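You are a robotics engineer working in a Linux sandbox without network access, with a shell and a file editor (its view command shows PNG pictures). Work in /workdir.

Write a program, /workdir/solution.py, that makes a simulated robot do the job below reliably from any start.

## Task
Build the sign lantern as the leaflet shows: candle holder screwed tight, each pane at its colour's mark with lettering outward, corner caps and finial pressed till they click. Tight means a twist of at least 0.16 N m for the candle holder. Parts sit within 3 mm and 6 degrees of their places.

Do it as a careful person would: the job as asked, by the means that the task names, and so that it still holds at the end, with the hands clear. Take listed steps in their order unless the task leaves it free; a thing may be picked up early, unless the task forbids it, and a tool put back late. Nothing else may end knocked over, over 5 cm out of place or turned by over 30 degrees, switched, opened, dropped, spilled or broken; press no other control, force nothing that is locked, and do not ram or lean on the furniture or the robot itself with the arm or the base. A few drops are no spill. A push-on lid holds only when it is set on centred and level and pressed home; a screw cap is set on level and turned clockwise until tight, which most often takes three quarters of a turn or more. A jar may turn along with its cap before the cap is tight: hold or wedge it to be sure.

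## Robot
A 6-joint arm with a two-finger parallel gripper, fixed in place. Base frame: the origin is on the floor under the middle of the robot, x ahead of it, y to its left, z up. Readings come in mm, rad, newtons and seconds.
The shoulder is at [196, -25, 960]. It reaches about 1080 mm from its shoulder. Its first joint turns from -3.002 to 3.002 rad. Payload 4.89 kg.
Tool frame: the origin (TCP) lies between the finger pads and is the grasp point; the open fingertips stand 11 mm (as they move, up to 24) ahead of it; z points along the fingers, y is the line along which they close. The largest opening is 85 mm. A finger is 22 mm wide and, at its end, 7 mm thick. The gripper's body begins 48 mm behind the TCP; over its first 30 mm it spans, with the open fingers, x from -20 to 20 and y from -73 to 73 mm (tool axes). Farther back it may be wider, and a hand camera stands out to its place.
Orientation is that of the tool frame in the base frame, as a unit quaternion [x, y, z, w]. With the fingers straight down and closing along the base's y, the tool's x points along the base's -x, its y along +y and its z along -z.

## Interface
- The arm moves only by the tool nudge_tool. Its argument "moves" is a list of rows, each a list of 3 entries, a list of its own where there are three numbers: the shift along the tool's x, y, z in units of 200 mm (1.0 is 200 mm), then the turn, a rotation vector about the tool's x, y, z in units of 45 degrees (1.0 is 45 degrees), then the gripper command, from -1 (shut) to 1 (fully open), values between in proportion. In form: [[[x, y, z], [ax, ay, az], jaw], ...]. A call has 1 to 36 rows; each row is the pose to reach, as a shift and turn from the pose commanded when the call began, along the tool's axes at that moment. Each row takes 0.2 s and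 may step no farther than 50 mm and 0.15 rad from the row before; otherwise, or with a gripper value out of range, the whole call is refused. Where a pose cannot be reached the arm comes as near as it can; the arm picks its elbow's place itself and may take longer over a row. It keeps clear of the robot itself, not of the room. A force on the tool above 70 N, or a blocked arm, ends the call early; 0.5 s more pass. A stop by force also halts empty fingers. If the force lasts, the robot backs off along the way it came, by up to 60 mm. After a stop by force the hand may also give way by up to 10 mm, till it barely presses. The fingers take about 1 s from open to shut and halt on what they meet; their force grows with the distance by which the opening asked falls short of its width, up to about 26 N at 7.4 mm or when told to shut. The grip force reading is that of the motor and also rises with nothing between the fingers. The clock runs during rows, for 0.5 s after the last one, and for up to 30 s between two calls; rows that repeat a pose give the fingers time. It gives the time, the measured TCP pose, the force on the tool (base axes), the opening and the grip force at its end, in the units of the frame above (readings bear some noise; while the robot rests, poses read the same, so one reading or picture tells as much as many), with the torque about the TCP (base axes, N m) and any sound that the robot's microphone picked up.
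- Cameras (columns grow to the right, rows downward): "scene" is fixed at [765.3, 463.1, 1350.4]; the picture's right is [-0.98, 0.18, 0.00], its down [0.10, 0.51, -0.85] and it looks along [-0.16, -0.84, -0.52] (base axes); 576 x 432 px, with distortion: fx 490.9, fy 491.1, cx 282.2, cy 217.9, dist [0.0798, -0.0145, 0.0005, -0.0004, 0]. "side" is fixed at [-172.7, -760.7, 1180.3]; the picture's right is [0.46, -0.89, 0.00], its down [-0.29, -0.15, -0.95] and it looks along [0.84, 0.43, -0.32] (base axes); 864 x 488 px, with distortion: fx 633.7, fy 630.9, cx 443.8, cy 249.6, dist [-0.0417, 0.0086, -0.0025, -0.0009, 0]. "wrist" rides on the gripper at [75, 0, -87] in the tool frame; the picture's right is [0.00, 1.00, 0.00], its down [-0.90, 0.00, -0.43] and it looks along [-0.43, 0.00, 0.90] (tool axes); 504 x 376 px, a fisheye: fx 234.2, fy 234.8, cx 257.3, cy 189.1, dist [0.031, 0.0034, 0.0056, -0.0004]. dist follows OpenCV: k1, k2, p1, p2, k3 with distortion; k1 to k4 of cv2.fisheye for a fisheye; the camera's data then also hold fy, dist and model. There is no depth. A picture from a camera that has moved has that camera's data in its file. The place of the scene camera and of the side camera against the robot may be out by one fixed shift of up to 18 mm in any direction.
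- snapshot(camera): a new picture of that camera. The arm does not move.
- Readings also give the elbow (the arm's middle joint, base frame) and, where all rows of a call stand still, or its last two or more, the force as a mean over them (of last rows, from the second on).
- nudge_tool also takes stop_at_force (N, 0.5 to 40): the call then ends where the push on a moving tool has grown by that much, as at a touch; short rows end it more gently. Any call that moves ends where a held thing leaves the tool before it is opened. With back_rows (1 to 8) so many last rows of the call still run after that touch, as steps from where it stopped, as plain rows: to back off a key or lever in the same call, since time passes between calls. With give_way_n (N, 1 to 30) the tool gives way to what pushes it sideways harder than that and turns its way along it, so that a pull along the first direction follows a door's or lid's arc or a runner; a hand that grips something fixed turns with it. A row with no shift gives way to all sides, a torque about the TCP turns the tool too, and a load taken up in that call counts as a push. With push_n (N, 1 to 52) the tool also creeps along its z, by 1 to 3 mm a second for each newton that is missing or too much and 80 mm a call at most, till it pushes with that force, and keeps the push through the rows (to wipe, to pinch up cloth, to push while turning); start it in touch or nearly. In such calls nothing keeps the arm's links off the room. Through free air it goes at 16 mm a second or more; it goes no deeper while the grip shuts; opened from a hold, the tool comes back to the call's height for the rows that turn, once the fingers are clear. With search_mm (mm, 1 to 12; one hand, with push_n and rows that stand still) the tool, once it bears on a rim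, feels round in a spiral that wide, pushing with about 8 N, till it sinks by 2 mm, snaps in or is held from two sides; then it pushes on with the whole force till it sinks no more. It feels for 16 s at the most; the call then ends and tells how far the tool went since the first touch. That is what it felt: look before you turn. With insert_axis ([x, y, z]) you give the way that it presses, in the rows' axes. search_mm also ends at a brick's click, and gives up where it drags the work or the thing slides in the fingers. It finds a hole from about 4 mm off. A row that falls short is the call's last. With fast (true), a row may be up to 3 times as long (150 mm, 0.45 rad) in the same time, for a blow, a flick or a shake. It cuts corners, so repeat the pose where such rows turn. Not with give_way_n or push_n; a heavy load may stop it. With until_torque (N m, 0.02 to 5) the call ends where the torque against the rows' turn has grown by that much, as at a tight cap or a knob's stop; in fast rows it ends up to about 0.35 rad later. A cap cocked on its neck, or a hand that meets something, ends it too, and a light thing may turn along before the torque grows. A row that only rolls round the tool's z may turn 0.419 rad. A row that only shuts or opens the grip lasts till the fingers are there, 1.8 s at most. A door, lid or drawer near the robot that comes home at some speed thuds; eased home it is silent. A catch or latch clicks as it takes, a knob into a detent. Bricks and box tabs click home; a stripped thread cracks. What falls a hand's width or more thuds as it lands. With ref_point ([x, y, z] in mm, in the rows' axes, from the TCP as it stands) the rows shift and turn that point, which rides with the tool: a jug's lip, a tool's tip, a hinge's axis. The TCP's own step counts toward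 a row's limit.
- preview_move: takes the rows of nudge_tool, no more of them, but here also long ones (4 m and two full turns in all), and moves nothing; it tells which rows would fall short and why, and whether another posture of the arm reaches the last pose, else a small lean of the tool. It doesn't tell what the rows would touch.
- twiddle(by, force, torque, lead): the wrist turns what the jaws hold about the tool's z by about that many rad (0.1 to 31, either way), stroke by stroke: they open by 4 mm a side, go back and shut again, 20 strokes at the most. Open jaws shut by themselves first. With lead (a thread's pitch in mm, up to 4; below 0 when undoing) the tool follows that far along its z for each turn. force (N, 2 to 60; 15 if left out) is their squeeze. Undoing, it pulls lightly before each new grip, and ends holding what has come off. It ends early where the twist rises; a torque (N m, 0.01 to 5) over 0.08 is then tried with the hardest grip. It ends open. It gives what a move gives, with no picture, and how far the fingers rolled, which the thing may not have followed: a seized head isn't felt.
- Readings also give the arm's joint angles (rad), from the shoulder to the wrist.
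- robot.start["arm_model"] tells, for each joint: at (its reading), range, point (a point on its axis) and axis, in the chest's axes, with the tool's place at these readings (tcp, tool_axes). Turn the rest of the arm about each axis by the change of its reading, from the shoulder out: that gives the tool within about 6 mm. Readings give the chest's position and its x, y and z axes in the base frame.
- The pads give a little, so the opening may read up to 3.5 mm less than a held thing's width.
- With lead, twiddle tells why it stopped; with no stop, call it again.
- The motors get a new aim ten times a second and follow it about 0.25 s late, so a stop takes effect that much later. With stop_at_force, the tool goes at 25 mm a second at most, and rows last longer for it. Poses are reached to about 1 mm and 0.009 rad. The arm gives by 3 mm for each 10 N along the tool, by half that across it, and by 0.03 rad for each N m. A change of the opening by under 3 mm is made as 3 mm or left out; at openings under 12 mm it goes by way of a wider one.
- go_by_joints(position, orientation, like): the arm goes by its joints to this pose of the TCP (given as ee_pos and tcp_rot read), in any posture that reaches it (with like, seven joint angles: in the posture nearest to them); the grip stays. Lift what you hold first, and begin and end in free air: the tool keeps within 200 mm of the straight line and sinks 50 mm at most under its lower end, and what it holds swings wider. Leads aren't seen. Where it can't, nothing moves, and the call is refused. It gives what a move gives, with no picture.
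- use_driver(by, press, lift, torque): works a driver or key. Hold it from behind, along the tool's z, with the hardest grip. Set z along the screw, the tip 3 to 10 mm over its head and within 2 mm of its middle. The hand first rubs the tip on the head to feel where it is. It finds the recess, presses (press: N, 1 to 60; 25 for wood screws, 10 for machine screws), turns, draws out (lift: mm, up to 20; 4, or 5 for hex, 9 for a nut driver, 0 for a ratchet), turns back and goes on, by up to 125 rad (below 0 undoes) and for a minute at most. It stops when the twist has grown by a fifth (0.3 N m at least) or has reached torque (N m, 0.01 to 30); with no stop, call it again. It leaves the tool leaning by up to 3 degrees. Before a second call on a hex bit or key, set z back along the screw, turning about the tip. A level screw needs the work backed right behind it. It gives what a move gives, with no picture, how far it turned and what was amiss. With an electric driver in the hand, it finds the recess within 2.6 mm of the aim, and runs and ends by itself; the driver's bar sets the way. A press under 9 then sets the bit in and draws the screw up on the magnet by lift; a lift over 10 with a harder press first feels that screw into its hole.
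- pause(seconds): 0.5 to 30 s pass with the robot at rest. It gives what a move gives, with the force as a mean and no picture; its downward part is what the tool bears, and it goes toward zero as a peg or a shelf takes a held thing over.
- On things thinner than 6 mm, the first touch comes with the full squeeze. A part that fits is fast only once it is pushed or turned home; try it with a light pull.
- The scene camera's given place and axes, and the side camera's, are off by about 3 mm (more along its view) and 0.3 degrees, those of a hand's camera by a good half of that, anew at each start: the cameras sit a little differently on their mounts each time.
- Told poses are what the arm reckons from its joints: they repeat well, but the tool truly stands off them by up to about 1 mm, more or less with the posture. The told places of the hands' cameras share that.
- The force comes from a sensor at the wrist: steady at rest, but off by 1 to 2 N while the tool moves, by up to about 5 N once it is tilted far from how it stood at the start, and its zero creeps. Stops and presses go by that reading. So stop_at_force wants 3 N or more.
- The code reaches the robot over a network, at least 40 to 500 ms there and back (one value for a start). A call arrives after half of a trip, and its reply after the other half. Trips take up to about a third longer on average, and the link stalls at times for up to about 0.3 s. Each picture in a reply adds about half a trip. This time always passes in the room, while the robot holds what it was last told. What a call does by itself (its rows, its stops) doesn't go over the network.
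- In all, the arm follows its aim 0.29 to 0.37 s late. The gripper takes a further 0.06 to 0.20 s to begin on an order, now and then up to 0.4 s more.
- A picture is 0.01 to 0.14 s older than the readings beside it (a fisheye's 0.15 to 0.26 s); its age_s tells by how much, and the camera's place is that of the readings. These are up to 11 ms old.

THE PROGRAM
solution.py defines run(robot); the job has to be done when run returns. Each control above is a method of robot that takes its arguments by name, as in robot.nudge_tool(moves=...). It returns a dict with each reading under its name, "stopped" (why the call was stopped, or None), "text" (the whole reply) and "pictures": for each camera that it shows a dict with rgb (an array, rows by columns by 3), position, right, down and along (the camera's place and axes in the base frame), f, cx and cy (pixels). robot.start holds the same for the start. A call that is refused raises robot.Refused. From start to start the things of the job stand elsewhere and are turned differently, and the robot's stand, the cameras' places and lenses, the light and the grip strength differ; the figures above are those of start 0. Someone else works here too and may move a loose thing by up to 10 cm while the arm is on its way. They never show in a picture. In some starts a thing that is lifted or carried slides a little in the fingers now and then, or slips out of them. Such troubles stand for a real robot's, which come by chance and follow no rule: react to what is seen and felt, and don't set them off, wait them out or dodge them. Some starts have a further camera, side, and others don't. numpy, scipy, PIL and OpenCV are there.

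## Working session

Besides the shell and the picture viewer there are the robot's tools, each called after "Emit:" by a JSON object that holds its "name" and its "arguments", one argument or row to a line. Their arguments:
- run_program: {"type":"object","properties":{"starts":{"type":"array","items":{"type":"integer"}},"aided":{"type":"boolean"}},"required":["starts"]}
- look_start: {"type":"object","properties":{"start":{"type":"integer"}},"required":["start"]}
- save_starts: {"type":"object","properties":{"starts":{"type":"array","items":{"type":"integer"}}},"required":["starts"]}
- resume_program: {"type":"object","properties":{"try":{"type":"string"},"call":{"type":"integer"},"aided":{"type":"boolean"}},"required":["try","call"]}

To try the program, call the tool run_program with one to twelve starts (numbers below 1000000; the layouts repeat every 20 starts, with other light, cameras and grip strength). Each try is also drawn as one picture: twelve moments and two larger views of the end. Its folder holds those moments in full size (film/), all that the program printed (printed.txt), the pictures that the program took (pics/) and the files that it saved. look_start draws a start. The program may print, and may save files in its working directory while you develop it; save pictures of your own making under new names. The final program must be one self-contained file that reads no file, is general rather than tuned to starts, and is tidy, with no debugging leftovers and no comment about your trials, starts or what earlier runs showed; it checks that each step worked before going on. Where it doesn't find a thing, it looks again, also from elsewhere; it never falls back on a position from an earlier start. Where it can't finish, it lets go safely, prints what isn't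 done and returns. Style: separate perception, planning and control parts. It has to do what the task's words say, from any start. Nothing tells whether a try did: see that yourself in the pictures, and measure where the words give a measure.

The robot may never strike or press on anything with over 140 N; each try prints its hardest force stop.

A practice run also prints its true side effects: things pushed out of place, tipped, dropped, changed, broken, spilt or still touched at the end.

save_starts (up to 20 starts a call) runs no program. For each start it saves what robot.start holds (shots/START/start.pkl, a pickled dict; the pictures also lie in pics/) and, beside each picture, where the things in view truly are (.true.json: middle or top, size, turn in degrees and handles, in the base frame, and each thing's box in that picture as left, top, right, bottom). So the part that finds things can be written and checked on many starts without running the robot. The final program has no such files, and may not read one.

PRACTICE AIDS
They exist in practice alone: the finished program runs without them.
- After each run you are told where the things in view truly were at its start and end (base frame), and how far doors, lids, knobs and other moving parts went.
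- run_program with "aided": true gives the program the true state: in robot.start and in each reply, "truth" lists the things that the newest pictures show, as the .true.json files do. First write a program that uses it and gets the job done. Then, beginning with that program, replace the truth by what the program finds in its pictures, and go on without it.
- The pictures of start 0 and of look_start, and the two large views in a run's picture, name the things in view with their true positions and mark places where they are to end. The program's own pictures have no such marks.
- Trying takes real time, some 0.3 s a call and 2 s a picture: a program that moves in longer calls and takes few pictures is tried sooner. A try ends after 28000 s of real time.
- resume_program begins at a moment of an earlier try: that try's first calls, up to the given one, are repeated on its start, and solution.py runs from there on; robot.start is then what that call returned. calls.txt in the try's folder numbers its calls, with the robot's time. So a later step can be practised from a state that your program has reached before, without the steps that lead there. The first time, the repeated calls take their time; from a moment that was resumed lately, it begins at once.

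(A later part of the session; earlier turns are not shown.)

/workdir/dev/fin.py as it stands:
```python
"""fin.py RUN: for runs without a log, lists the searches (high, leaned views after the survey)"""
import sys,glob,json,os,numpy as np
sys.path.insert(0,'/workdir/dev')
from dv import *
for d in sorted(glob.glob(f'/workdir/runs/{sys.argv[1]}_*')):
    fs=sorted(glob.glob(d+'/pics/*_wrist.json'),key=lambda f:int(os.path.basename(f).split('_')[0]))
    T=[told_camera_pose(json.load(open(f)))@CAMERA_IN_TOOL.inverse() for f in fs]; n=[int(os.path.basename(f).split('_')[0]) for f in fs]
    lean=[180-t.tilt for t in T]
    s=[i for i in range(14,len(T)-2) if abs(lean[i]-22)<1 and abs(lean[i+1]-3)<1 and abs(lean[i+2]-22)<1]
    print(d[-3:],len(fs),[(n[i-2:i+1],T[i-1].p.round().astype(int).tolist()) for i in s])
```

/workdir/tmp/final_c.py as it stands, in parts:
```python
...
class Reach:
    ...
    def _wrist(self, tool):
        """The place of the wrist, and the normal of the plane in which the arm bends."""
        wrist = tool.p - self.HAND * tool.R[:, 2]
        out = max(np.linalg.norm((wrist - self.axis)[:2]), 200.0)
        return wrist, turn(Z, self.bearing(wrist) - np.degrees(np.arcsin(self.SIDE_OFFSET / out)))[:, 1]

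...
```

Emit:
{"name": "run_program", "arguments": {
  "starts": [612,613,614,615,616,617,618,619,620,621,622,623]
}}

```text
start 612: the program ran to its end; ended at 1019 s after 511 calls; force stops 0; side effects: none; picture: runs/034_start612/film.png
truly, at the start (base frame, mm): sign lantern base middle [602.0, -369.0, 751.0], turned -148.0 degrees; sign candle middle [413.0, -440.0, 759.0], turned -137.0 degrees; glass chimney middle [515.0, -547.0, 770.0], turned -137.0 degrees; lantern post middle [884.0, -165.0, 807.0], turned -135.0 degrees; lantern post middle [840.0, -209.0, 807.0], turned -135.0 degrees; lantern post middle [796.0, -253.0, 807.0], turned -135.0 degrees; lantern post middle [752.0, -297.0, 807.0], turned -135.0 degrees; green lantern pane middle [364.0, -595.0, 788.0], turned -137.0 degrees; orange lantern pane middle [423.0, -658.0, 788.0], turned -137.0 degrees; blue lantern pane middle [334.0, -564.0, 788.0], turned -137.0 degrees; yellow lantern pane middle [393.0, -626.0, 788.0], turned -137.0 degrees; lantern top frame middle [735.0, -85.0, 747.0], turned -135.0 degrees; lantern roof middle [333.0, -471.0, 765.0], turned -67.0 degrees; candle holder middle [460.0, -488.0, 747.0], turned -137.0 degrees; corner cap middle [603.0, -136.0, 743.0], turned -135.0 degrees; corner cap middle [640.0, -173.0, 743.0], turned -135.0 degrees
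truly, at the end (base frame, mm): sign lantern base middle [601.0, -369.0, 751.0], turned -148.0 degrees; sign candle middle [601.0, -369.0, 800.0], turned -119.0 degrees; glass chimney middle [601.0, -369.0, 811.0], turned -119.0 degrees; lantern post middle [618.0, -293.0, 816.0], turned -148.0 degrees; lantern post middle [584.0, -445.0, 816.0], turned 123.0 degrees; lantern post middle [525.0, -351.0, 816.0], turned -149.0 degrees; lantern post middle [677.0, -387.0, 816.0], turned 123.0 degrees; green lantern pane middle [572.0, -323.0, 812.0], turned -148.0 degrees; orange lantern pane middle [555.0, -399.0, 812.0], turned -58.0 degrees; blue lantern pane middle [631.0, -416.0, 812.0], turned 32.0 degrees; yellow lantern pane middle [648.0, -340.0, 812.0], turned 122.0 degrees; lantern top frame middle [601.0, -369.0, 873.0], turned 122.0 degrees; lantern roof middle [601.0, -369.0, 903.0], turned -58.0 degrees; candle holder middle [601.0, -369.0, 774.0], turned 49.0 degrees; corner cap middle [677.0, -387.0, 888.0], turned -133.0 degrees; corner cap middle [618.0, -293.0, 888.0], turned -147.0 degrees
The lantern is built.

start 613: the program ran to its end; ended at 1041 s after 513 calls; force stops 0; side effects: none; picture: runs/034_start613/film.png
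truly, at the start (base frame, mm): sign lantern base middle [569.0, -494.0, 751.0], turned -138.0 degrees; sign candle middle [451.0, -608.0, 759.0], turned -135.0 degrees; glass chimney middle [555.0, -712.0, 770.0], turned -135.0 degrees; lantern post middle [911.0, -361.0, 807.0], turned -138.0 degrees; lantern post middle [865.0, -403.0, 807.0], turned -138.0 degrees; lantern post middle [818.0, -444.0, 807.0], turned -138.0 degrees; lantern post middle [772.0, -485.0, 807.0], turned -138.0 degrees; green lantern pane middle [406.0, -765.0, 788.0], turned -135.0 degrees; orange lantern pane middle [467.0, -825.0, 788.0], turned -135.0 degrees; blue lantern pane middle [375.0, -735.0, 788.0], turned -135.0 degrees; yellow lantern pane middle [436.0, -795.0, 788.0], turned -135.0 degrees; lantern top frame middle [767.0, -273.0, 747.0], turned -138.0 degrees; lantern roof middle [317.0, -677.0, 765.0], turned -135.0 degrees; candle holder middle [498.0, -655.0, 747.0], turned -135.0 degrees; corner cap middle [632.0, -317.0, 743.0], turned -138.0 degrees; corner cap middle [667.0, -356.0, 743.0], turned -138.0 degrees
truly, at the end (base frame, mm): sign lantern base middle [569.0, -494.0, 751.0], turned -138.0 degrees; sign candle middle [569.0, -494.0, 800.0], turned -123.0 degrees; glass chimney middle [569.0, -494.0, 811.0], turned -123.0 degrees; lantern post middle [565.0, -572.0, 816.0], turned -138.0 degrees; lantern post middle [492.0, -490.0, 816.0], turned -136.0 degrees; lantern post middle [573.0, -417.0, 816.0], turned 132.0 degrees; lantern post middle [647.0, -499.0, 816.0], turned 133.0 degrees; green lantern pane middle [533.0, -453.0, 812.0], turned -138.0 degrees; orange lantern pane middle [529.0, -531.0, 812.0], turned -48.0 degrees; blue lantern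 pane middle [607.0, -535.0, 812.0], turned 42.0 degrees; yellow lantern pane middle [610.0, -458.0, 812.0], turned 132.0 degrees; lantern top frame middle [570.0, -494.0, 873.0], turned 132.0 degrees; lantern roof middle [569.0, -494.0, 902.0], turned -138.0 degrees; candle holder middle [569.0, -494.0, 774.0], turned 41.0 degrees; corner cap middle [565.0, -572.0, 888.0], turned -144.0 degrees; corner cap middle [647.0, -499.0, 888.0], turned -141.0 degrees
The lantern is built.

start 614: the program ran to its end; ended at 1050 s after 514 calls; force stops 0; side effects: none; picture: runs/034_start614/film.png
truly, at the start (base frame, mm): sign lantern base middle [565.0, -402.0, 751.0], turned -147.0 degrees; sign candle middle [416.0, -493.0, 759.0], turned -135.0 degrees; glass chimney middle [520.0, -597.0, 770.0], turned -135.0 degrees; lantern post middle [897.0, -225.0, 807.0], turned -131.0 degrees; lantern post middle [856.0, -271.0, 807.0], turned -131.0 degrees; lantern post middle [815.0, -318.0, 807.0], turned -131.0 degrees; lantern post middle [774.0, -365.0, 807.0], turned -131.0 degrees; green lantern pane middle [371.0, -650.0, 788.0], turned -135.0 degrees; orange lantern pane middle [431.0, -711.0, 788.0], turned -135.0 degrees; blue lantern pane middle [340.0, -620.0, 788.0], turned -135.0 degrees; yellow lantern pane middle [401.0, -681.0, 788.0], turned -135.0 degrees; lantern top frame middle [744.0, -154.0, 747.0], turned -131.0 degrees; lantern roof middle [282.0, -562.0, 765.0], turned -135.0 degrees; candle holder middle [463.0, -541.0, 747.0], turned -135.0 degrees; corner cap middle [615.0, -214.0, 743.0], turned -131.0 degrees; corner cap middle [654.0, -248.0, 743.0], turned -131.0 degrees
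truly, at the end (base frame, mm): sign lantern base middle [565.0, -402.0, 751.0], turned -147.0 degrees; sign candle middle [565.0, -402.0, 800.0], turned -117.0 degrees; glass chimney middle [565.0, -402.0, 811.0], turned -132.0 degrees; lantern post middle [641.0, -419.0, 816.0], turned 123.0 degrees; lantern post middle [549.0, -478.0, 816.0], turned 121.0 degrees; lantern post middle [489.0, -385.0, 816.0], turned -148.0 degrees; lantern post middle [582.0, -326.0, 816.0], turned 123.0 degrees; green lantern pane middle [535.0, -356.0, 812.0], turned -148.0 degrees; orange lantern pane middle [519.0, -431.0, 812.0], turned -57.0 degrees; blue lantern pane middle [595.0, -449.0, 812.0], turned 33.0 degrees; yellow lantern pane middle [612.0, -373.0, 812.0], turned 123.0 degrees; lantern top frame middle [565.0, -403.0, 873.0], turned 123.0 degrees; lantern roof middle [565.0, -403.0, 902.0], turned -148.0 degrees; candle holder middle [565.0, -402.0, 774.0], turned 51.0 degrees; corner cap middle [582.0, -326.0, 888.0], turned -134.0 degrees; corner cap middle [489.0, -385.0, 888.0], turned -148.0 degrees
The lantern is built.

start 615: the program ran to its end; ended at 1111 s after 490 calls; force stops 0; side effects: none; picture: runs/034_start615/film.png
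truly, at the start (base frame, mm): sign lantern base middle [577.0, -361.0, 751.0], turned -139.0 degrees; sign candle middle [435.0, -468.0, 759.0], turned -130.0 degrees; glass chimney middle [547.0, -562.0, 770.0], turned -130.0 degrees; lantern post middle [915.0, -216.0, 807.0], turned -143.0 degrees; lantern post middle [866.0, -253.0, 807.0], turned -143.0 degrees; lantern post middle [816.0, -290.0, 807.0], turned -143.0 degrees; lantern post middle [766.0, -327.0, 807.0], turned -143.0 degrees; green lantern pane middle [403.0, -628.0, 788.0], turned -130.0 degrees; orange lantern pane middle [469.0, -683.0, 788.0], turned -130.0 degrees; blue lantern pane middle [370.0, -600.0, 788.0], turned -130.0 degrees; yellow lantern pane middle [436.0, -655.0, 788.0], turned -130.0 degrees; lantern top frame middle [780.0, -115.0, 747.0], turned -143.0 degrees; lantern roof middle [308.0, -547.0, 765.0], turned -130.0 degrees; candle holder middle [486.0, -511.0, 747.0], turned -130.0 degrees; corner cap middle [641.0, -147.0, 743.0], turned -143.0 degrees; corner cap middle [673.0, -189.0, 743.0], turned -143.0 degrees
truly, at the end (base frame, mm): sign lantern base middle [577.0, -361.0, 751.0], turned -139.0 degrees; sign candle middle [577.0, -361.0, 800.0], turned -118.0 degrees; glass chimney middle [576.0, -362.0, 811.0], turned -118.0 degrees; lantern post middle [582.0, -284.0, 816.0], turned 132.0 degrees; lantern post middle [500.0, -356.0, 816.0], turned -139.0 degrees; lantern post middle [572.0, -439.0, 816.0], turned 130.0 degrees; lantern post middle [655.0, -367.0, 816.0], turned 133.0 degrees; green lantern pane middle [541.0, -320.0, 812.0], turned -139.0 degrees; orange lantern pane middle [536.0, -398.0, 812.0], turned -49.0 degrees; blue lantern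 pane middle [614.0, -403.0, 812.0], turned 41.0 degrees; yellow lantern pane middle [619.0, -325.0, 812.0], turned 131.0 degrees; lantern top frame middle [577.0, -362.0, 873.0], turned 131.0 degrees; lantern roof middle [577.0, -363.0, 903.0], turned -139.0 degrees; candle holder middle [577.0, -361.0, 774.0], turned 61.0 degrees; corner cap middle [572.0, -439.0, 888.0], turned -146.0 degrees; corner cap middle [500.0, -356.0, 888.0], turned -161.0 degrees
The lantern is built.

start 616: the program ran to its end; ended at 1009 s after 487 calls; force stops 0; side effects: none; picture: runs/034_start616/film.png
truly, at the start (base frame, mm): sign lantern base middle [571.0, -326.0, 751.0], turned 139.0 degrees; sign candle middle [380.0, -387.0, 759.0], turned -135.0 degrees; glass chimney middle [484.0, -491.0, 770.0], turned -135.0 degrees; lantern post middle [849.0, -130.0, 807.0], turned -135.0 degrees; lantern post middle [805.0, -174.0, 807.0], turned -135.0 degrees; lantern post middle [761.0, -218.0, 807.0], turned -135.0 degrees; lantern post middle [717.0, -262.0, 807.0], turned -135.0 degrees; green lantern pane middle [335.0, -544.0, 788.0], turned -135.0 degrees; orange lantern pane middle [396.0, -605.0, 788.0], turned -135.0 degrees; blue lantern pane middle [305.0, -514.0, 788.0], turned -135.0 degrees; yellow lantern pane middle [365.0, -575.0, 788.0], turned -135.0 degrees; lantern top frame middle [700.0, -49.0, 747.0], turned -135.0 degrees; lantern roof middle [247.0, -456.0, 765.0], turned -135.0 degrees; candle holder middle [428.0, -435.0, 747.0], turned -135.0 degrees; corner cap middle [568.0, -101.0, 743.0], turned -135.0 degrees; corner cap middle [605.0, -138.0, 743.0], turned -135.0 degrees
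truly, at the end (base frame, mm): sign lantern base middle [571.0, -326.0, 751.0], turned 139.0 degrees; sign candle middle [571.0, -326.0, 800.0], turned -117.0 degrees; glass chimney middle [570.0, -326.0, 811.0], turned -117.0 degrees; lantern post middle [648.0, -321.0, 816.0], turned 139.0 degrees; lantern post middle [575.0, -404.0, 816.0], turned 139.0 degrees; lantern post middle [566.0, -248.0, 816.0], turned 139.0 degrees; lantern post middle [493.0, -331.0, 816.0], turned -131.0 degrees; green lantern pane middle [607.0, -285.0, 812.0], turned 139.0 degrees; orange lantern pane middle [529.0, -290.0, 812.0], turned -132.0 degrees; blue lantern pane middle [534.0, -368.0, 812.0], turned -41.0 degrees; yellow lantern pane middle [611.0, -363.0, 812.0], turned 49.0 degrees; lantern top frame middle [570.0, -325.0, 873.0], turned 139.0 degrees; lantern roof middle [570.0, -325.0, 902.0], turned -131.0 degrees; candle holder middle [571.0, -326.0, 774.0], turned 54.0 degrees; corner cap middle [648.0, -321.0, 888.0], turned -132.0 degrees; corner cap middle [493.0, -331.0, 888.0], turned -161.0 degrees
The lantern is built.

start 617: the program ran to its end; ended at 1008 s after 489 calls; force stops 0; side effects: none; picture: runs/034_start617/film.png
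truly, at the start (base frame, mm): sign lantern base middle [527.0, -296.0, 751.0], turned -130.0 degrees; sign candle middle [349.0, -392.0, 759.0], turned -128.0 degrees; glass chimney middle [465.0, -483.0, 770.0], turned -128.0 degrees; lantern post middle [854.0, -129.0, 807.0], turned -138.0 degrees; lantern post middle [807.0, -171.0, 807.0], turned -138.0 degrees; lantern post middle [761.0, -212.0, 807.0], turned -138.0 degrees; lantern post middle [715.0, -253.0, 807.0], turned -138.0 degrees; green lantern pane middle [323.0, -553.0, 788.0], turned -128.0 degrees; orange lantern pane middle [391.0, -606.0, 788.0], turned -128.0 degrees; blue lantern pane middle [289.0, -527.0, 788.0], turned -128.0 degrees; yellow lantern pane middle [357.0, -580.0, 788.0], turned -128.0 degrees; lantern top frame middle [710.0, -41.0, 747.0], turned -138.0 degrees; lantern roof middle [225.0, -477.0, 765.0], turned -128.0 degrees; candle holder middle [402.0, -433.0, 747.0], turned -128.0 degrees; corner cap middle [575.0, -85.0, 743.0], turned -138.0 degrees; corner cap middle [609.0, -124.0, 743.0], turned -138.0 degrees
truly, at the end (base frame, mm): sign lantern base middle [500.0, -252.0, 751.0], turned -132.0 degrees; sign candle middle [499.0, -252.0, 800.0], turned -95.0 degrees; glass chimney middle [499.0, -252.0, 811.0], turned -110.0 degrees; lantern post middle [577.0, -248.0, 816.0], turned 138.0 degrees; lantern post middle [422.0, -256.0, 816.0], turned -133.0 degrees; lantern post middle [496.0, -174.0, 816.0], turned 138.0 degrees; lantern post middle [503.0, -330.0, 816.0], turned 138.0 degrees; green lantern pane middle [459.0, -214.0, 812.0], turned -132.0 degrees; orange lantern pane middle [462.0, -293.0, 812.0], turned -42.0 degrees; blue lantern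 pane middle [541.0, -289.0, 812.0], turned 48.0 degrees; yellow lantern pane middle [536.0, -211.0, 812.0], turned 138.0 degrees; lantern top frame middle [499.0, -251.0, 873.0], turned 137.0 degrees; lantern roof middle [499.0, -251.0, 902.0], turned -133.0 degrees; candle holder middle [500.0, -252.0, 774.0], turned 55.0 degrees; corner cap middle [577.0, -248.0, 888.0], turned -135.0 degrees; corner cap middle [422.0, -256.0, 888.0], turned -165.0 degrees
The lantern is built.

start 618: the program ran to its end; ended at 991 s after 508 calls; force stops 0; side effects: none; picture: runs/034_start618/film.png
truly, at the start (base frame, mm): sign lantern base middle [624.0, -331.0, 751.0], turned -143.0 degrees; sign candle middle [447.0, -405.0, 759.0], turned -137.0 degrees; glass chimney middle [547.0, -513.0, 770.0], turned -137.0 degrees; lantern post middle [920.0, -138.0, 807.0], turned -138.0 degrees; lantern post middle [874.0, -180.0, 807.0], turned -138.0 degrees; lantern post middle [828.0, -221.0, 807.0], turned -138.0 degrees; lantern post middle [782.0, -263.0, 807.0], turned -138.0 degrees; green lantern pane middle [396.0, -560.0, 788.0], turned -137.0 degrees; orange lantern pane middle [455.0, -623.0, 788.0], turned -137.0 degrees; blue lantern pane middle [367.0, -529.0, 788.0], turned -137.0 degrees; yellow lantern pane middle [426.0, -592.0, 788.0], turned -137.0 degrees; lantern top frame middle [776.0, -50.0, 747.0], turned -138.0 degrees; lantern roof middle [344.0, -438.0, 765.0], turned 51.0 degrees; candle holder middle [493.0, -454.0, 747.0], turned -137.0 degrees; corner cap middle [641.0, -95.0, 743.0], turned -138.0 degrees; corner cap middle [676.0, -134.0, 743.0], turned -138.0 degrees
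truly, at the end (base frame, mm): sign lantern base middle [624.0, -331.0, 751.0], turned -143.0 degrees; sign candle middle [624.0, -331.0, 800.0], turned -130.0 degrees; glass chimney middle [624.0, -330.0, 811.0], turned -130.0 degrees; lantern post middle [614.0, -408.0, 816.0], turned 130.0 degrees; lantern post middle [547.0, -321.0, 816.0], turned -141.0 degrees; lantern post middle [701.0, -341.0, 816.0], turned 128.0 degrees; lantern post middle [634.0, -254.0, 816.0], turned -141.0 degrees; green lantern pane middle [590.0, -287.0, 812.0], turned -143.0 degrees; orange lantern pane middle [580.0, -365.0, 812.0], turned -53.0 degrees; blue lantern pane middle [657.0, -374.0, 812.0], turned 38.0 degrees; yellow lantern pane middle [667.0, -297.0, 812.0], turned 128.0 degrees; lantern top frame middle [624.0, -331.0, 873.0], turned 127.0 degrees; lantern roof middle [624.0, -331.0, 903.0], turned 38.0 degrees; candle holder middle [624.0, -331.0, 774.0], turned 3.0 degrees; corner cap middle [614.0, -408.0, 888.0], turned -141.0 degrees; corner cap middle [547.0, -321.0, 888.0], turned -158.0 degrees
The lantern is built.

start 619: the program ran to its end; ended at 1188 s after 522 calls; force stops 0; side effects: none; picture: runs/034_start619/film.png
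truly, at the start (base frame, mm): sign lantern base middle [559.0, -415.0, 751.0], turned -134.0 degrees; sign candle middle [416.0, -493.0, 759.0], turned -135.0 degrees; glass chimney middle [520.0, -597.0, 770.0], turned -135.0 degrees; lantern post middle [880.0, -257.0, 807.0], turned -138.0 degrees; lantern post middle [834.0, -299.0, 807.0], turned -138.0 degrees; lantern post middle [788.0, -340.0, 807.0], turned -138.0 degrees; lantern post middle [742.0, -382.0, 807.0], turned -138.0 degrees; green lantern pane middle [371.0, -650.0, 788.0], turned -135.0 degrees; orange lantern pane middle [431.0, -711.0, 788.0], turned -135.0 degrees; blue lantern pane middle [340.0, -620.0, 788.0], turned -135.0 degrees; yellow lantern pane middle [401.0, -681.0, 788.0], turned -135.0 degrees; lantern top frame middle [736.0, -169.0, 747.0], turned -138.0 degrees; lantern roof middle [282.0, -562.0, 765.0], turned -135.0 degrees; candle holder middle [463.0, -541.0, 747.0], turned -135.0 degrees; corner cap middle [601.0, -214.0, 743.0], turned -138.0 degrees; corner cap middle [636.0, -252.0, 743.0], turned -138.0 degrees
truly, at the end (base frame, mm): sign lantern base middle [558.0, -415.0, 751.0], turned -134.0 degrees; sign candle middle [558.0, -415.0, 800.0], turned -123.0 degrees; glass chimney middle [558.0, -415.0, 811.0], turned -133.0 degrees; lantern post middle [636.0, -414.0, 816.0], turned 133.0 degrees; lantern post middle [559.0, -493.0, 816.0], turned 136.0 degrees; lantern post middle [557.0, -338.0, 816.0], turned 136.0 degrees; lantern post middle [480.0, -416.0, 816.0], turned -135.0 degrees; green lantern pane middle [518.0, -377.0, 812.0], turned -134.0 degrees; orange lantern pane middle [519.0, -455.0, 812.0], turned -44.0 degrees; blue lantern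 pane middle [597.0, -453.0, 812.0], turned 46.0 degrees; yellow lantern pane middle [596.0, -375.0, 812.0], turned 136.0 degrees; lantern top frame middle [558.0, -416.0, 873.0], turned 136.0 degrees; lantern roof middle [558.0, -416.0, 902.0], turned -134.0 degrees; candle holder middle [558.0, -415.0, 774.0], turned 52.0 degrees; corner cap middle [636.0, -414.0, 888.0], turned -136.0 degrees; corner cap middle [480.0, -416.0, 888.0], turned -151.0 degrees
The lantern is built.

start 620: the program ran to its end; ended at 1055 s after 518 calls; force stops 0; side effects: none; picture: runs/034_start620/film.png
truly, at the start (base frame, mm): sign lantern base middle [658.0, -365.0, 751.0], turned -130.0 degrees; sign candle middle [522.0, -458.0, 759.0], turned -135.0 degrees; glass chimney middle [626.0, -562.0, 770.0], turned -135.0 degrees; lantern post middle [991.0, -217.0, 807.0], turned -139.0 degrees; lantern post middle [944.0, -258.0, 807.0], turned -139.0 degrees; lantern post middle [898.0, -299.0, 807.0], turned -139.0 degrees; lantern post middle [851.0, -340.0, 807.0], turned -139.0 degrees; green lantern pane middle [476.0, -615.0, 788.0], turned -135.0 degrees; orange lantern pane middle [537.0, -676.0, 788.0], turned -135.0 degrees; blue lantern pane middle [446.0, -585.0, 788.0], turned -135.0 degrees; yellow lantern pane middle [507.0, -645.0, 788.0], turned -135.0 degrees; lantern top frame middle [847.0, -127.0, 747.0], turned -139.0 degrees; lantern roof middle [424.0, -514.0, 765.0], turned -126.0 degrees; candle holder middle [569.0, -506.0, 747.0], turned -135.0 degrees; corner cap middle [712.0, -171.0, 743.0], turned -139.0 degrees; corner cap middle [747.0, -210.0, 743.0], turned -139.0 degrees
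truly, at the end (base frame, mm): sign lantern base middle [658.0, -365.0, 751.0], turned -130.0 degrees; sign candle middle [657.0, -365.0, 800.0], turned -116.0 degrees; glass chimney middle [658.0, -365.0, 811.0], turned -116.0 degrees; lantern post middle [651.0, -288.0, 816.0], turned -129.0 degrees; lantern post middle [580.0, -371.0, 816.0], turned -130.0 degrees; lantern post middle [663.0, -443.0, 816.0], turned 140.0 degrees; lantern post middle [735.0, -359.0, 816.0], turned 139.0 degrees; green lantern pane middle [615.0, -330.0, 812.0], turned -131.0 degrees; orange lantern pane middle [622.0, -407.0, 812.0], turned -41.0 degrees; blue lantern pane middle [699.0, -400.0, 812.0], turned 50.0 degrees; yellow lantern pane middle [693.0, -324.0, 812.0], turned 139.0 degrees; lantern top frame middle [657.0, -365.0, 873.0], turned 139.0 degrees; lantern roof middle [657.0, -366.0, 902.0], turned -131.0 degrees; candle holder middle [658.0, -365.0, 774.0], turned 56.0 degrees; corner cap middle [735.0, -359.0, 888.0], turned -120.0 degrees; corner cap middle [580.0, -371.0, 888.0], turned -165.0 degrees
The lantern is built.

start 621: the program ran to its end; ended at 993 s after 512 calls; force stops 0; side effects: none; picture: runs/034_start621/film.png
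truly, at the start (base frame, mm): sign lantern base middle [542.0, -452.0, 751.0], turned -138.0 degrees; sign candle middle [383.0, -544.0, 759.0], turned -134.0 degrees; glass chimney middle [490.0, -646.0, 770.0], turned -134.0 degrees; lantern post middle [850.0, -269.0, 807.0], turned -137.0 degrees; lantern post middle [805.0, -311.0, 807.0], turned -137.0 degrees; lantern post middle [759.0, -353.0, 807.0], turned -137.0 degrees; lantern post middle [714.0, -395.0, 807.0], turned -137.0 degrees; green lantern pane middle [341.0, -702.0, 788.0], turned -134.0 degrees; orange lantern pane middle [403.0, -761.0, 788.0], turned -134.0 degrees; blue lantern pane middle [310.0, -672.0, 788.0], turned -134.0 degrees; yellow lantern pane middle [372.0, -732.0, 788.0], turned -134.0 degrees; lantern top frame middle [705.0, -183.0, 747.0], turned -137.0 degrees; lantern roof middle [251.0, -616.0, 765.0], turned -134.0 degrees; candle holder middle [432.0, -590.0, 747.0], turned -134.0 degrees; corner cap middle [571.0, -229.0, 743.0], turned -137.0 degrees; corner cap middle [606.0, -267.0, 743.0], turned -137.0 degrees
truly, at the end (base frame, mm): sign lantern base middle [542.0, -452.0, 751.0], turned -138.0 degrees; sign candle middle [541.0, -451.0, 800.0], turned -122.0 degrees; glass chimney middle [542.0, -451.0, 811.0], turned -122.0 degrees; lantern post middle [619.0, -457.0, 816.0], turned 132.0 degrees; lantern post middle [464.0, -447.0, 816.0], turned -139.0 degrees; lantern post middle [537.0, -530.0, 816.0], turned 131.0 degrees; lantern post middle [547.0, -374.0, 816.0], turned -138.0 degrees; green lantern pane middle [506.0, -410.0, 812.0], turned -138.0 degrees; orange lantern pane middle [500.0, -488.0, 812.0], turned -48.0 degrees; blue lantern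 pane middle [578.0, -493.0, 812.0], turned 42.0 degrees; yellow lantern pane middle [583.0, -415.0, 812.0], turned 132.0 degrees; lantern top frame middle [542.0, -452.0, 873.0], turned 132.0 degrees; lantern roof middle [542.0, -451.0, 902.0], turned -138.0 degrees; candle holder middle [542.0, -452.0, 774.0], turned 44.0 degrees; corner cap middle [537.0, -530.0, 888.0], turned -156.0 degrees; corner cap middle [464.0, -447.0, 888.0], turned -155.0 degrees
The lantern is built.

start 622: the program ran to its end; ended at 1040 s after 545 calls; force stops 0; side effects: none; picture: runs/034_start622/film.png
truly, at the start (base frame, mm): sign lantern base middle [666.0, -292.0, 751.0], turned -49.0 degrees; sign candle middle [477.0, -352.0, 759.0], turned -133.0 degrees; glass chimney middle [585.0, -451.0, 770.0], turned -133.0 degrees; lantern post middle [956.0, -106.0, 807.0], turned -141.0 degrees; lantern post middle [908.0, -145.0, 807.0], turned -141.0 degrees; lantern post middle [860.0, -185.0, 807.0], turned -141.0 degrees; lantern post middle [812.0, -224.0, 807.0], turned -141.0 degrees; green lantern pane middle [438.0, -511.0, 788.0], turned -133.0 degrees; orange lantern pane middle [502.0, -569.0, 788.0], turned -133.0 degrees; blue lantern pane middle [407.0, -482.0, 788.0], turned -133.0 degrees; yellow lantern pane middle [470.0, -540.0, 788.0], turned -133.0 degrees; lantern top frame middle [816.0, -11.0, 747.0], turned -141.0 degrees; lantern roof middle [367.0, -401.0, 765.0], turned -168.0 degrees; candle holder middle [527.0, -397.0, 747.0], turned -133.0 degrees; corner cap middle [679.0, -50.0, 743.0], turned -141.0 degrees; corner cap middle [712.0, -90.0, 743.0], turned -141.0 degrees
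truly, at the end (base frame, mm): sign lantern base middle [666.0, -292.0, 751.0], turned -49.0 degrees; sign candle middle [665.0, -292.0, 800.0], turned -106.0 degrees; glass chimney middle [666.0, -293.0, 811.0], turned -106.0 degrees; lantern post middle [661.0, -370.0, 816.0], turned 131.0 degrees; lantern post middle [588.0, -287.0, 816.0], turned -139.0 degrees; lantern post middle [671.0, -214.0, 816.0], turned 131.0 degrees; lantern post middle [744.0, -297.0, 816.0], turned 131.0 degrees; green lantern pane middle [625.0, -328.0, 812.0], turned -49.0 degrees; orange lantern pane middle [702.0, -333.0, 812.0], turned 41.0 degrees; blue lantern pane middle [708.0, -255.0, 812.0], turned 131.0 degrees; yellow lantern pane middle [630.0, -250.0, 812.0], turned -139.0 degrees; lantern top frame middle [667.0, -292.0, 873.0], turned 131.0 degrees; lantern roof middle [668.0, -292.0, 902.0], turned -139.0 degrees; candle holder middle [666.0, -292.0, 774.0], turned 51.0 degrees; corner cap middle [744.0, -297.0, 888.0], turned -126.0 degrees; corner cap middle [588.0, -287.0, 888.0], turned -160.0 degrees
The green pane has slipped out of the fingers.
The lantern is built.

start 623: the program ran to its end; ended at 1127 s after 537 calls; force stops 0; side effects: none; picture: runs/034_start623/film.png
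truly, at the start (base frame, mm): sign lantern base middle [607.0, -313.0, 751.0], turned -132.0 degrees; sign candle middle [451.0, -387.0, 759.0], turned -135.0 degrees; glass chimney middle [555.0, -491.0, 770.0], turned -135.0 degrees; lantern post middle [919.0, -130.0, 807.0], turned -135.0 degrees; lantern post middle [875.0, -174.0, 807.0], turned -135.0 degrees; lantern post middle [832.0, -218.0, 807.0], turned -135.0 degrees; lantern post middle [788.0, -262.0, 807.0], turned -135.0 degrees; green lantern pane middle [406.0, -544.0, 788.0], turned -135.0 degrees; orange lantern pane middle [466.0, -605.0, 788.0], turned -135.0 degrees; blue lantern pane middle [375.0, -514.0, 788.0], turned -135.0 degrees; yellow lantern pane middle [436.0, -575.0, 788.0], turned -135.0 degrees; lantern top frame middle [771.0, -49.0, 747.0], turned -135.0 degrees; lantern roof middle [310.0, -484.0, 765.0], turned -151.0 degrees; candle holder middle [499.0, -435.0, 747.0], turned -135.0 degrees; corner cap middle [639.0, -101.0, 743.0], turned -135.0 degrees; corner cap middle [675.0, -138.0, 743.0], turned -135.0 degrees
truly, at the end (base frame, mm): sign lantern base middle [607.0, -313.0, 751.0], turned -132.0 degrees; sign candle middle [606.0, -313.0, 800.0], turned -116.0 degrees; glass chimney middle [607.0, -312.0, 811.0], turned -117.0 degrees; lantern post middle [602.0, -235.0, 816.0], turned 138.0 degrees; lantern post middle [530.0, -317.0, 816.0], turned -132.0 degrees; lantern post middle [684.0, -308.0, 816.0], turned 138.0 degrees; lantern post middle [612.0, -390.0, 816.0], turned -132.0 degrees; green lantern pane middle [566.0, -276.0, 812.0], turned -131.0 degrees; orange lantern pane middle [571.0, -353.0, 812.0], turned -41.0 degrees; blue lantern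 pane middle [648.0, -349.0, 812.0], turned 49.0 degrees; yellow lantern pane middle [643.0, -271.0, 812.0], turned 139.0 degrees; lantern top frame middle [607.0, -312.0, 873.0], turned 139.0 degrees; lantern roof middle [608.0, -313.0, 902.0], turned -131.0 degrees; candle holder middle [607.0, -313.0, 774.0], turned -29.0 degrees; corner cap middle [612.0, -390.0, 888.0], turned -154.0 degrees; corner cap middle [530.0, -317.0, 888.0], turned -156.0 degrees
The lantern is built.
```

```bash
cd /workdir && python dev/fin.py 034; cat > tmp/ends.py <<'E'
import sys,glob,os
from PIL import Image, ImageDraw
ds=sorted(glob.glob(f'/workdir/runs/{sys.argv[1]}_*'))
W,H=400,330
im=Image.new('RGB',(W*4,H*((len(ds)+3)//4)))
for j,d in enumerate(ds):
    f=sorted(glob.glob(d+'/pics/*_wrist.png'),key=lambda f:int(os.path.basename(f).split('_')[0]))[-1]
    p=Image.open(f).convert('RGB').crop((102,20,402,268)).resize((W,H),Image.BICUBIC)
    ImageDraw.Draw(p).text((5,5),d[-3:],fill=(255,0,255))
    im.paste(p,(j%4*W,j//4*H))
im.save('/workdir/tmp/ends.png')
E
python tmp/ends.py 034
```

```text
612 144 []
613 144 []
614 144 []
615 144 []
616 144 []
617 150 [([33, 37, 40], [512, -259, 1097]), ([43, 46, 48], [265, -474, 975])]
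618 148 [([451, 453, 455], [694, -242, 840])]
619 144 []
620 144 []
621 144 []
622 155 [([147, 149, 151], [565, -311, 864]), ([364, 369, 374], [436, -511, 828])]
623 144 []
```

View /workdir/tmp/ends.png

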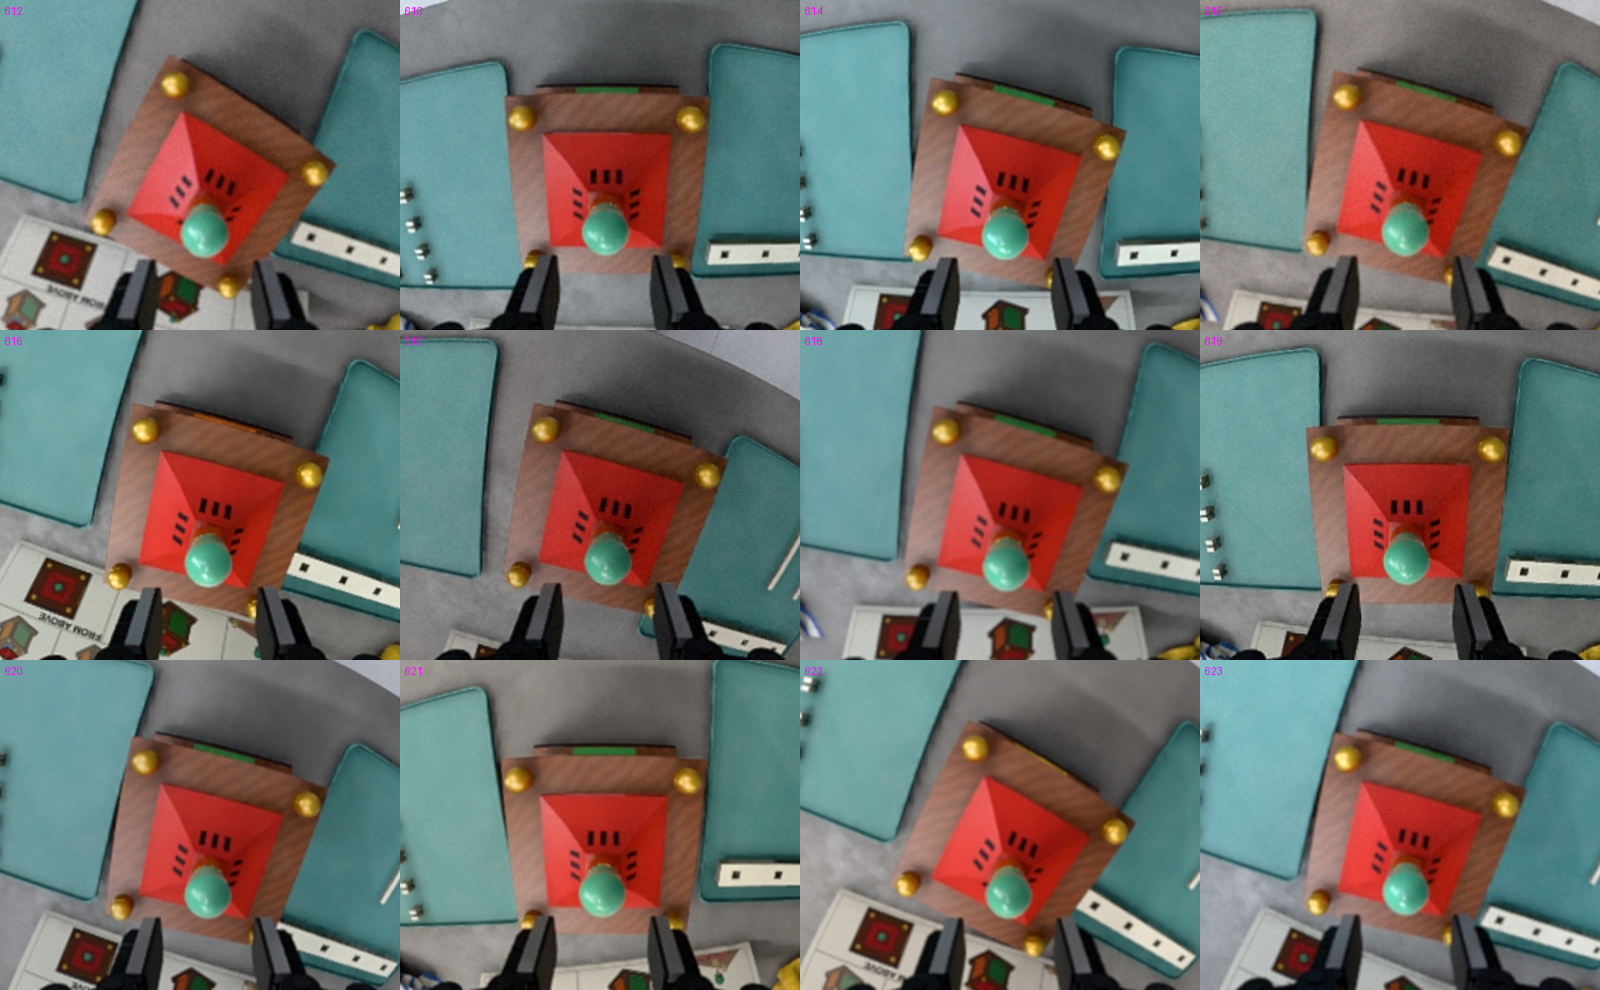

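View /workdir/runs/034_start617/film.png

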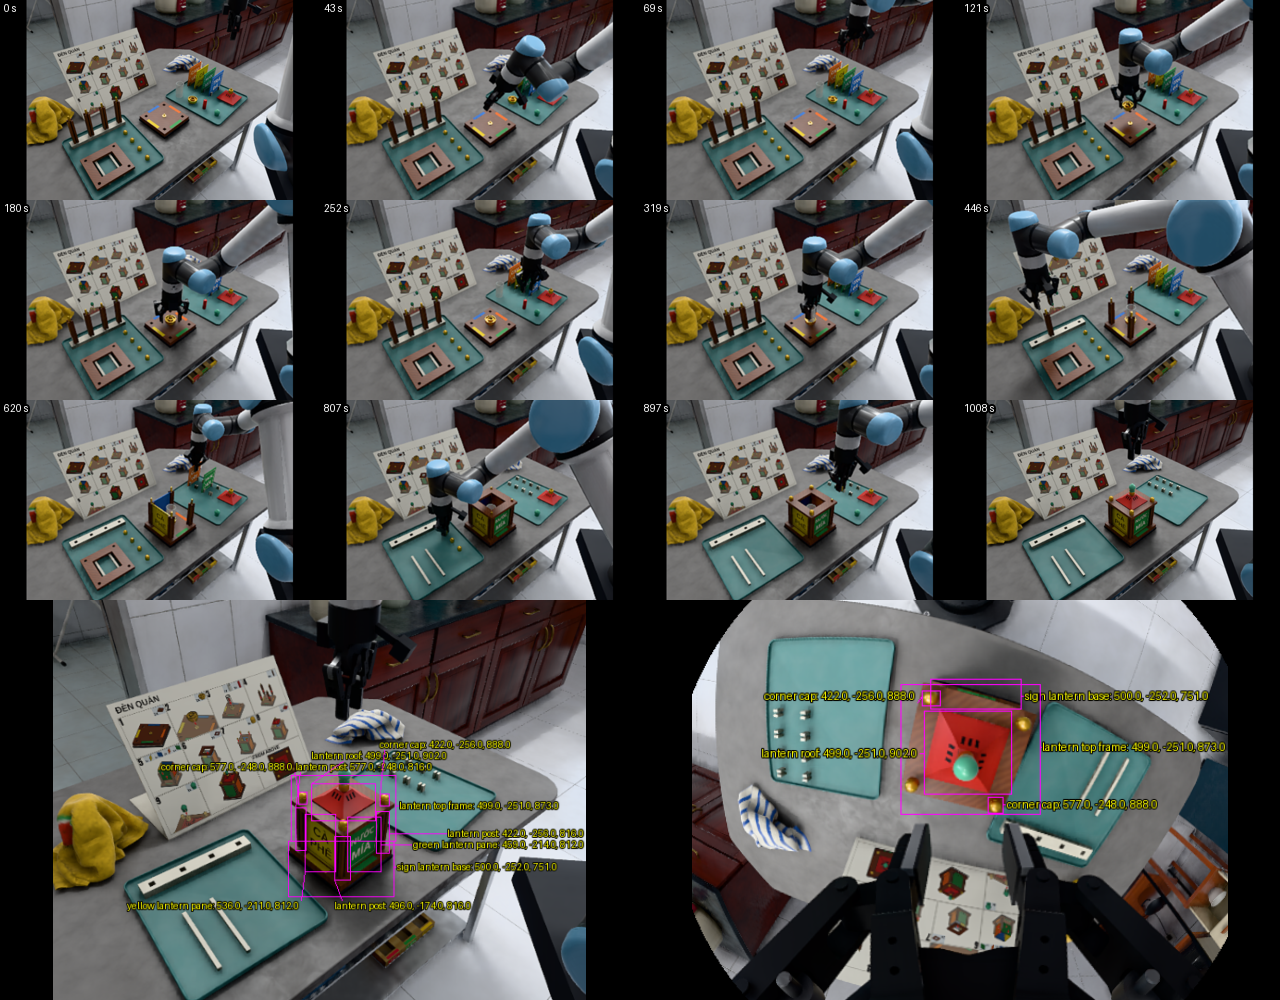

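```bash
cd /workdir && md5sum solution.py tmp/final_c.py && python -m pyflakes solution.py; python -c "import ast;ast.parse(open('solution.py').read());print('parses')"; wc -l solution.py; grep -nE "open\(|np\.load|pickle|imread|imwrite|\.save\(|truth" solution.py; grep -nE "#" solution.py | head -60; ls
```

```text
ce34ab8627983a2692f442da2fdbdeee  solution.py
ce34ab8627983a2692f442da2fdbdeee  tmp/final_c.py
parses
1725 solution.py
22:# ======================================================================================
23:# Geometry (lengths in mm, angles in degrees unless a name says otherwise)
24:# ======================================================================================
55:        self.R = 1.5 * R - 0.5 * R @ R.T @ R        # keeps rounding errors from piling up
213:# ======================================================================================
214:# The kit and the hand. A part's origin is the middle of the face on which it rests.
215:# ======================================================================================
250:# What the parts stand in and on, in the frame of the posts' row, the top frame, a pane and a tray.
257:# Hue (middle, half width), least saturation, and range of brightness.
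275:        self.least = least            # how well a place has to show the signs, from 0 to 1
276:        self.rest = rest              # height of its origin over the tray's floor
277:        self.symmetry = symmetry      # turn after which it looks the same; None for round parts
326:# ======================================================================================
327:# Perception
328:# ======================================================================================
497:ON_TABLE = (20, 20, 0, 0, 0, 20)     # how far a thing that stands level may shift along, and turn about, each axis
614:    gone = np.where(value > 40, bare - 0.5, 0.05)       # a dark spot tells little
717:    unseen = 0.06       # between the contrast of a plain face and that of a lettered one
791:# ======================================================================================
792:# Planning
793:# ======================================================================================
795:CRAMPED = 100.0     # the cost of a pose in which the hand would touch something
796:BARRED = 1000.0     # the cost of a pose that the arm cannot take
797:LIFT = 50.0         # how far a part is raised before it is carried off
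798:WORK_HEIGHT = 800.0     # about the height of a work table
799:LOOKOUT = 1090.0    # a height of the hand that is clear of all that stands on one
905:        self.home = pose                        # where it stood at first
907:        self.period = kind.symmetry or 15       # the turn from one way of fitting it to the next
908:        self.seat = None                        # its pose on the base, once it is fitted
909:        self.front = None                       # which way a pane's lettering faces
967:        self.fixtures, self.bumps = [], []      # (shape, pose) of racks and rims, and of what the fingers ran into
968:        self.held, self.hold = None, None       # the part in the fingers, and its pose in the tool frame
1076:# ======================================================================================
1077:# Control
1078:# ======================================================================================
1089:    GIVE = np.array([0.3, 0.3, 0.45])       # mm for each newton
1096:        self.least_opening = None       # while a part is held: fingers that close farther than this have lost it
1308:                if part.shape is POST:      # it stands square to its rack
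1371:        self.first_hold = None      # the held part's pose in the tool frame when it was taken
1373:    # ---- Taking ----
1381:            if np.linalg.norm(part.pose.p - place) > 5:     # what the fingers met may have been the part itself
1454:    # ---- Fitting ----
1481:        if self.kit.held.shape is not PANE:     # a pane shows only its edge; the touch tells when it is home
1573:# ======================================================================================
1574:# The job
1575:# ======================================================================================
1581:    TIGHT = 0.26        # N m, well over the least twist that counts as tight
1582:    STROKE = 240        # degrees of one turn of the wrist
1612:                arm.work_fingers(part.grip.opening)     # they may have caught it again by its very top
dev
pics
runs
shots
solution.py
start0
tmp
python3.13: No module named pyflakes
```

```bash
cd /workdir && python dev/fin.py 034 2>&1 | tail -60
```

```text
612 144 []
613 144 []
614 144 []
615 144 []
616 144 []
617 150 [([33, 37, 40], [512, -259, 1097]), ([43, 46, 48], [265, -474, 975])]
618 148 [([451, 453, 455], [694, -242, 840])]
619 144 []
620 144 []
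621 144 []
622 155 [([147, 149, 151], [565, -311, 864]), ([364, 369, 374], [436, -511, 828])]
623 144 []
```

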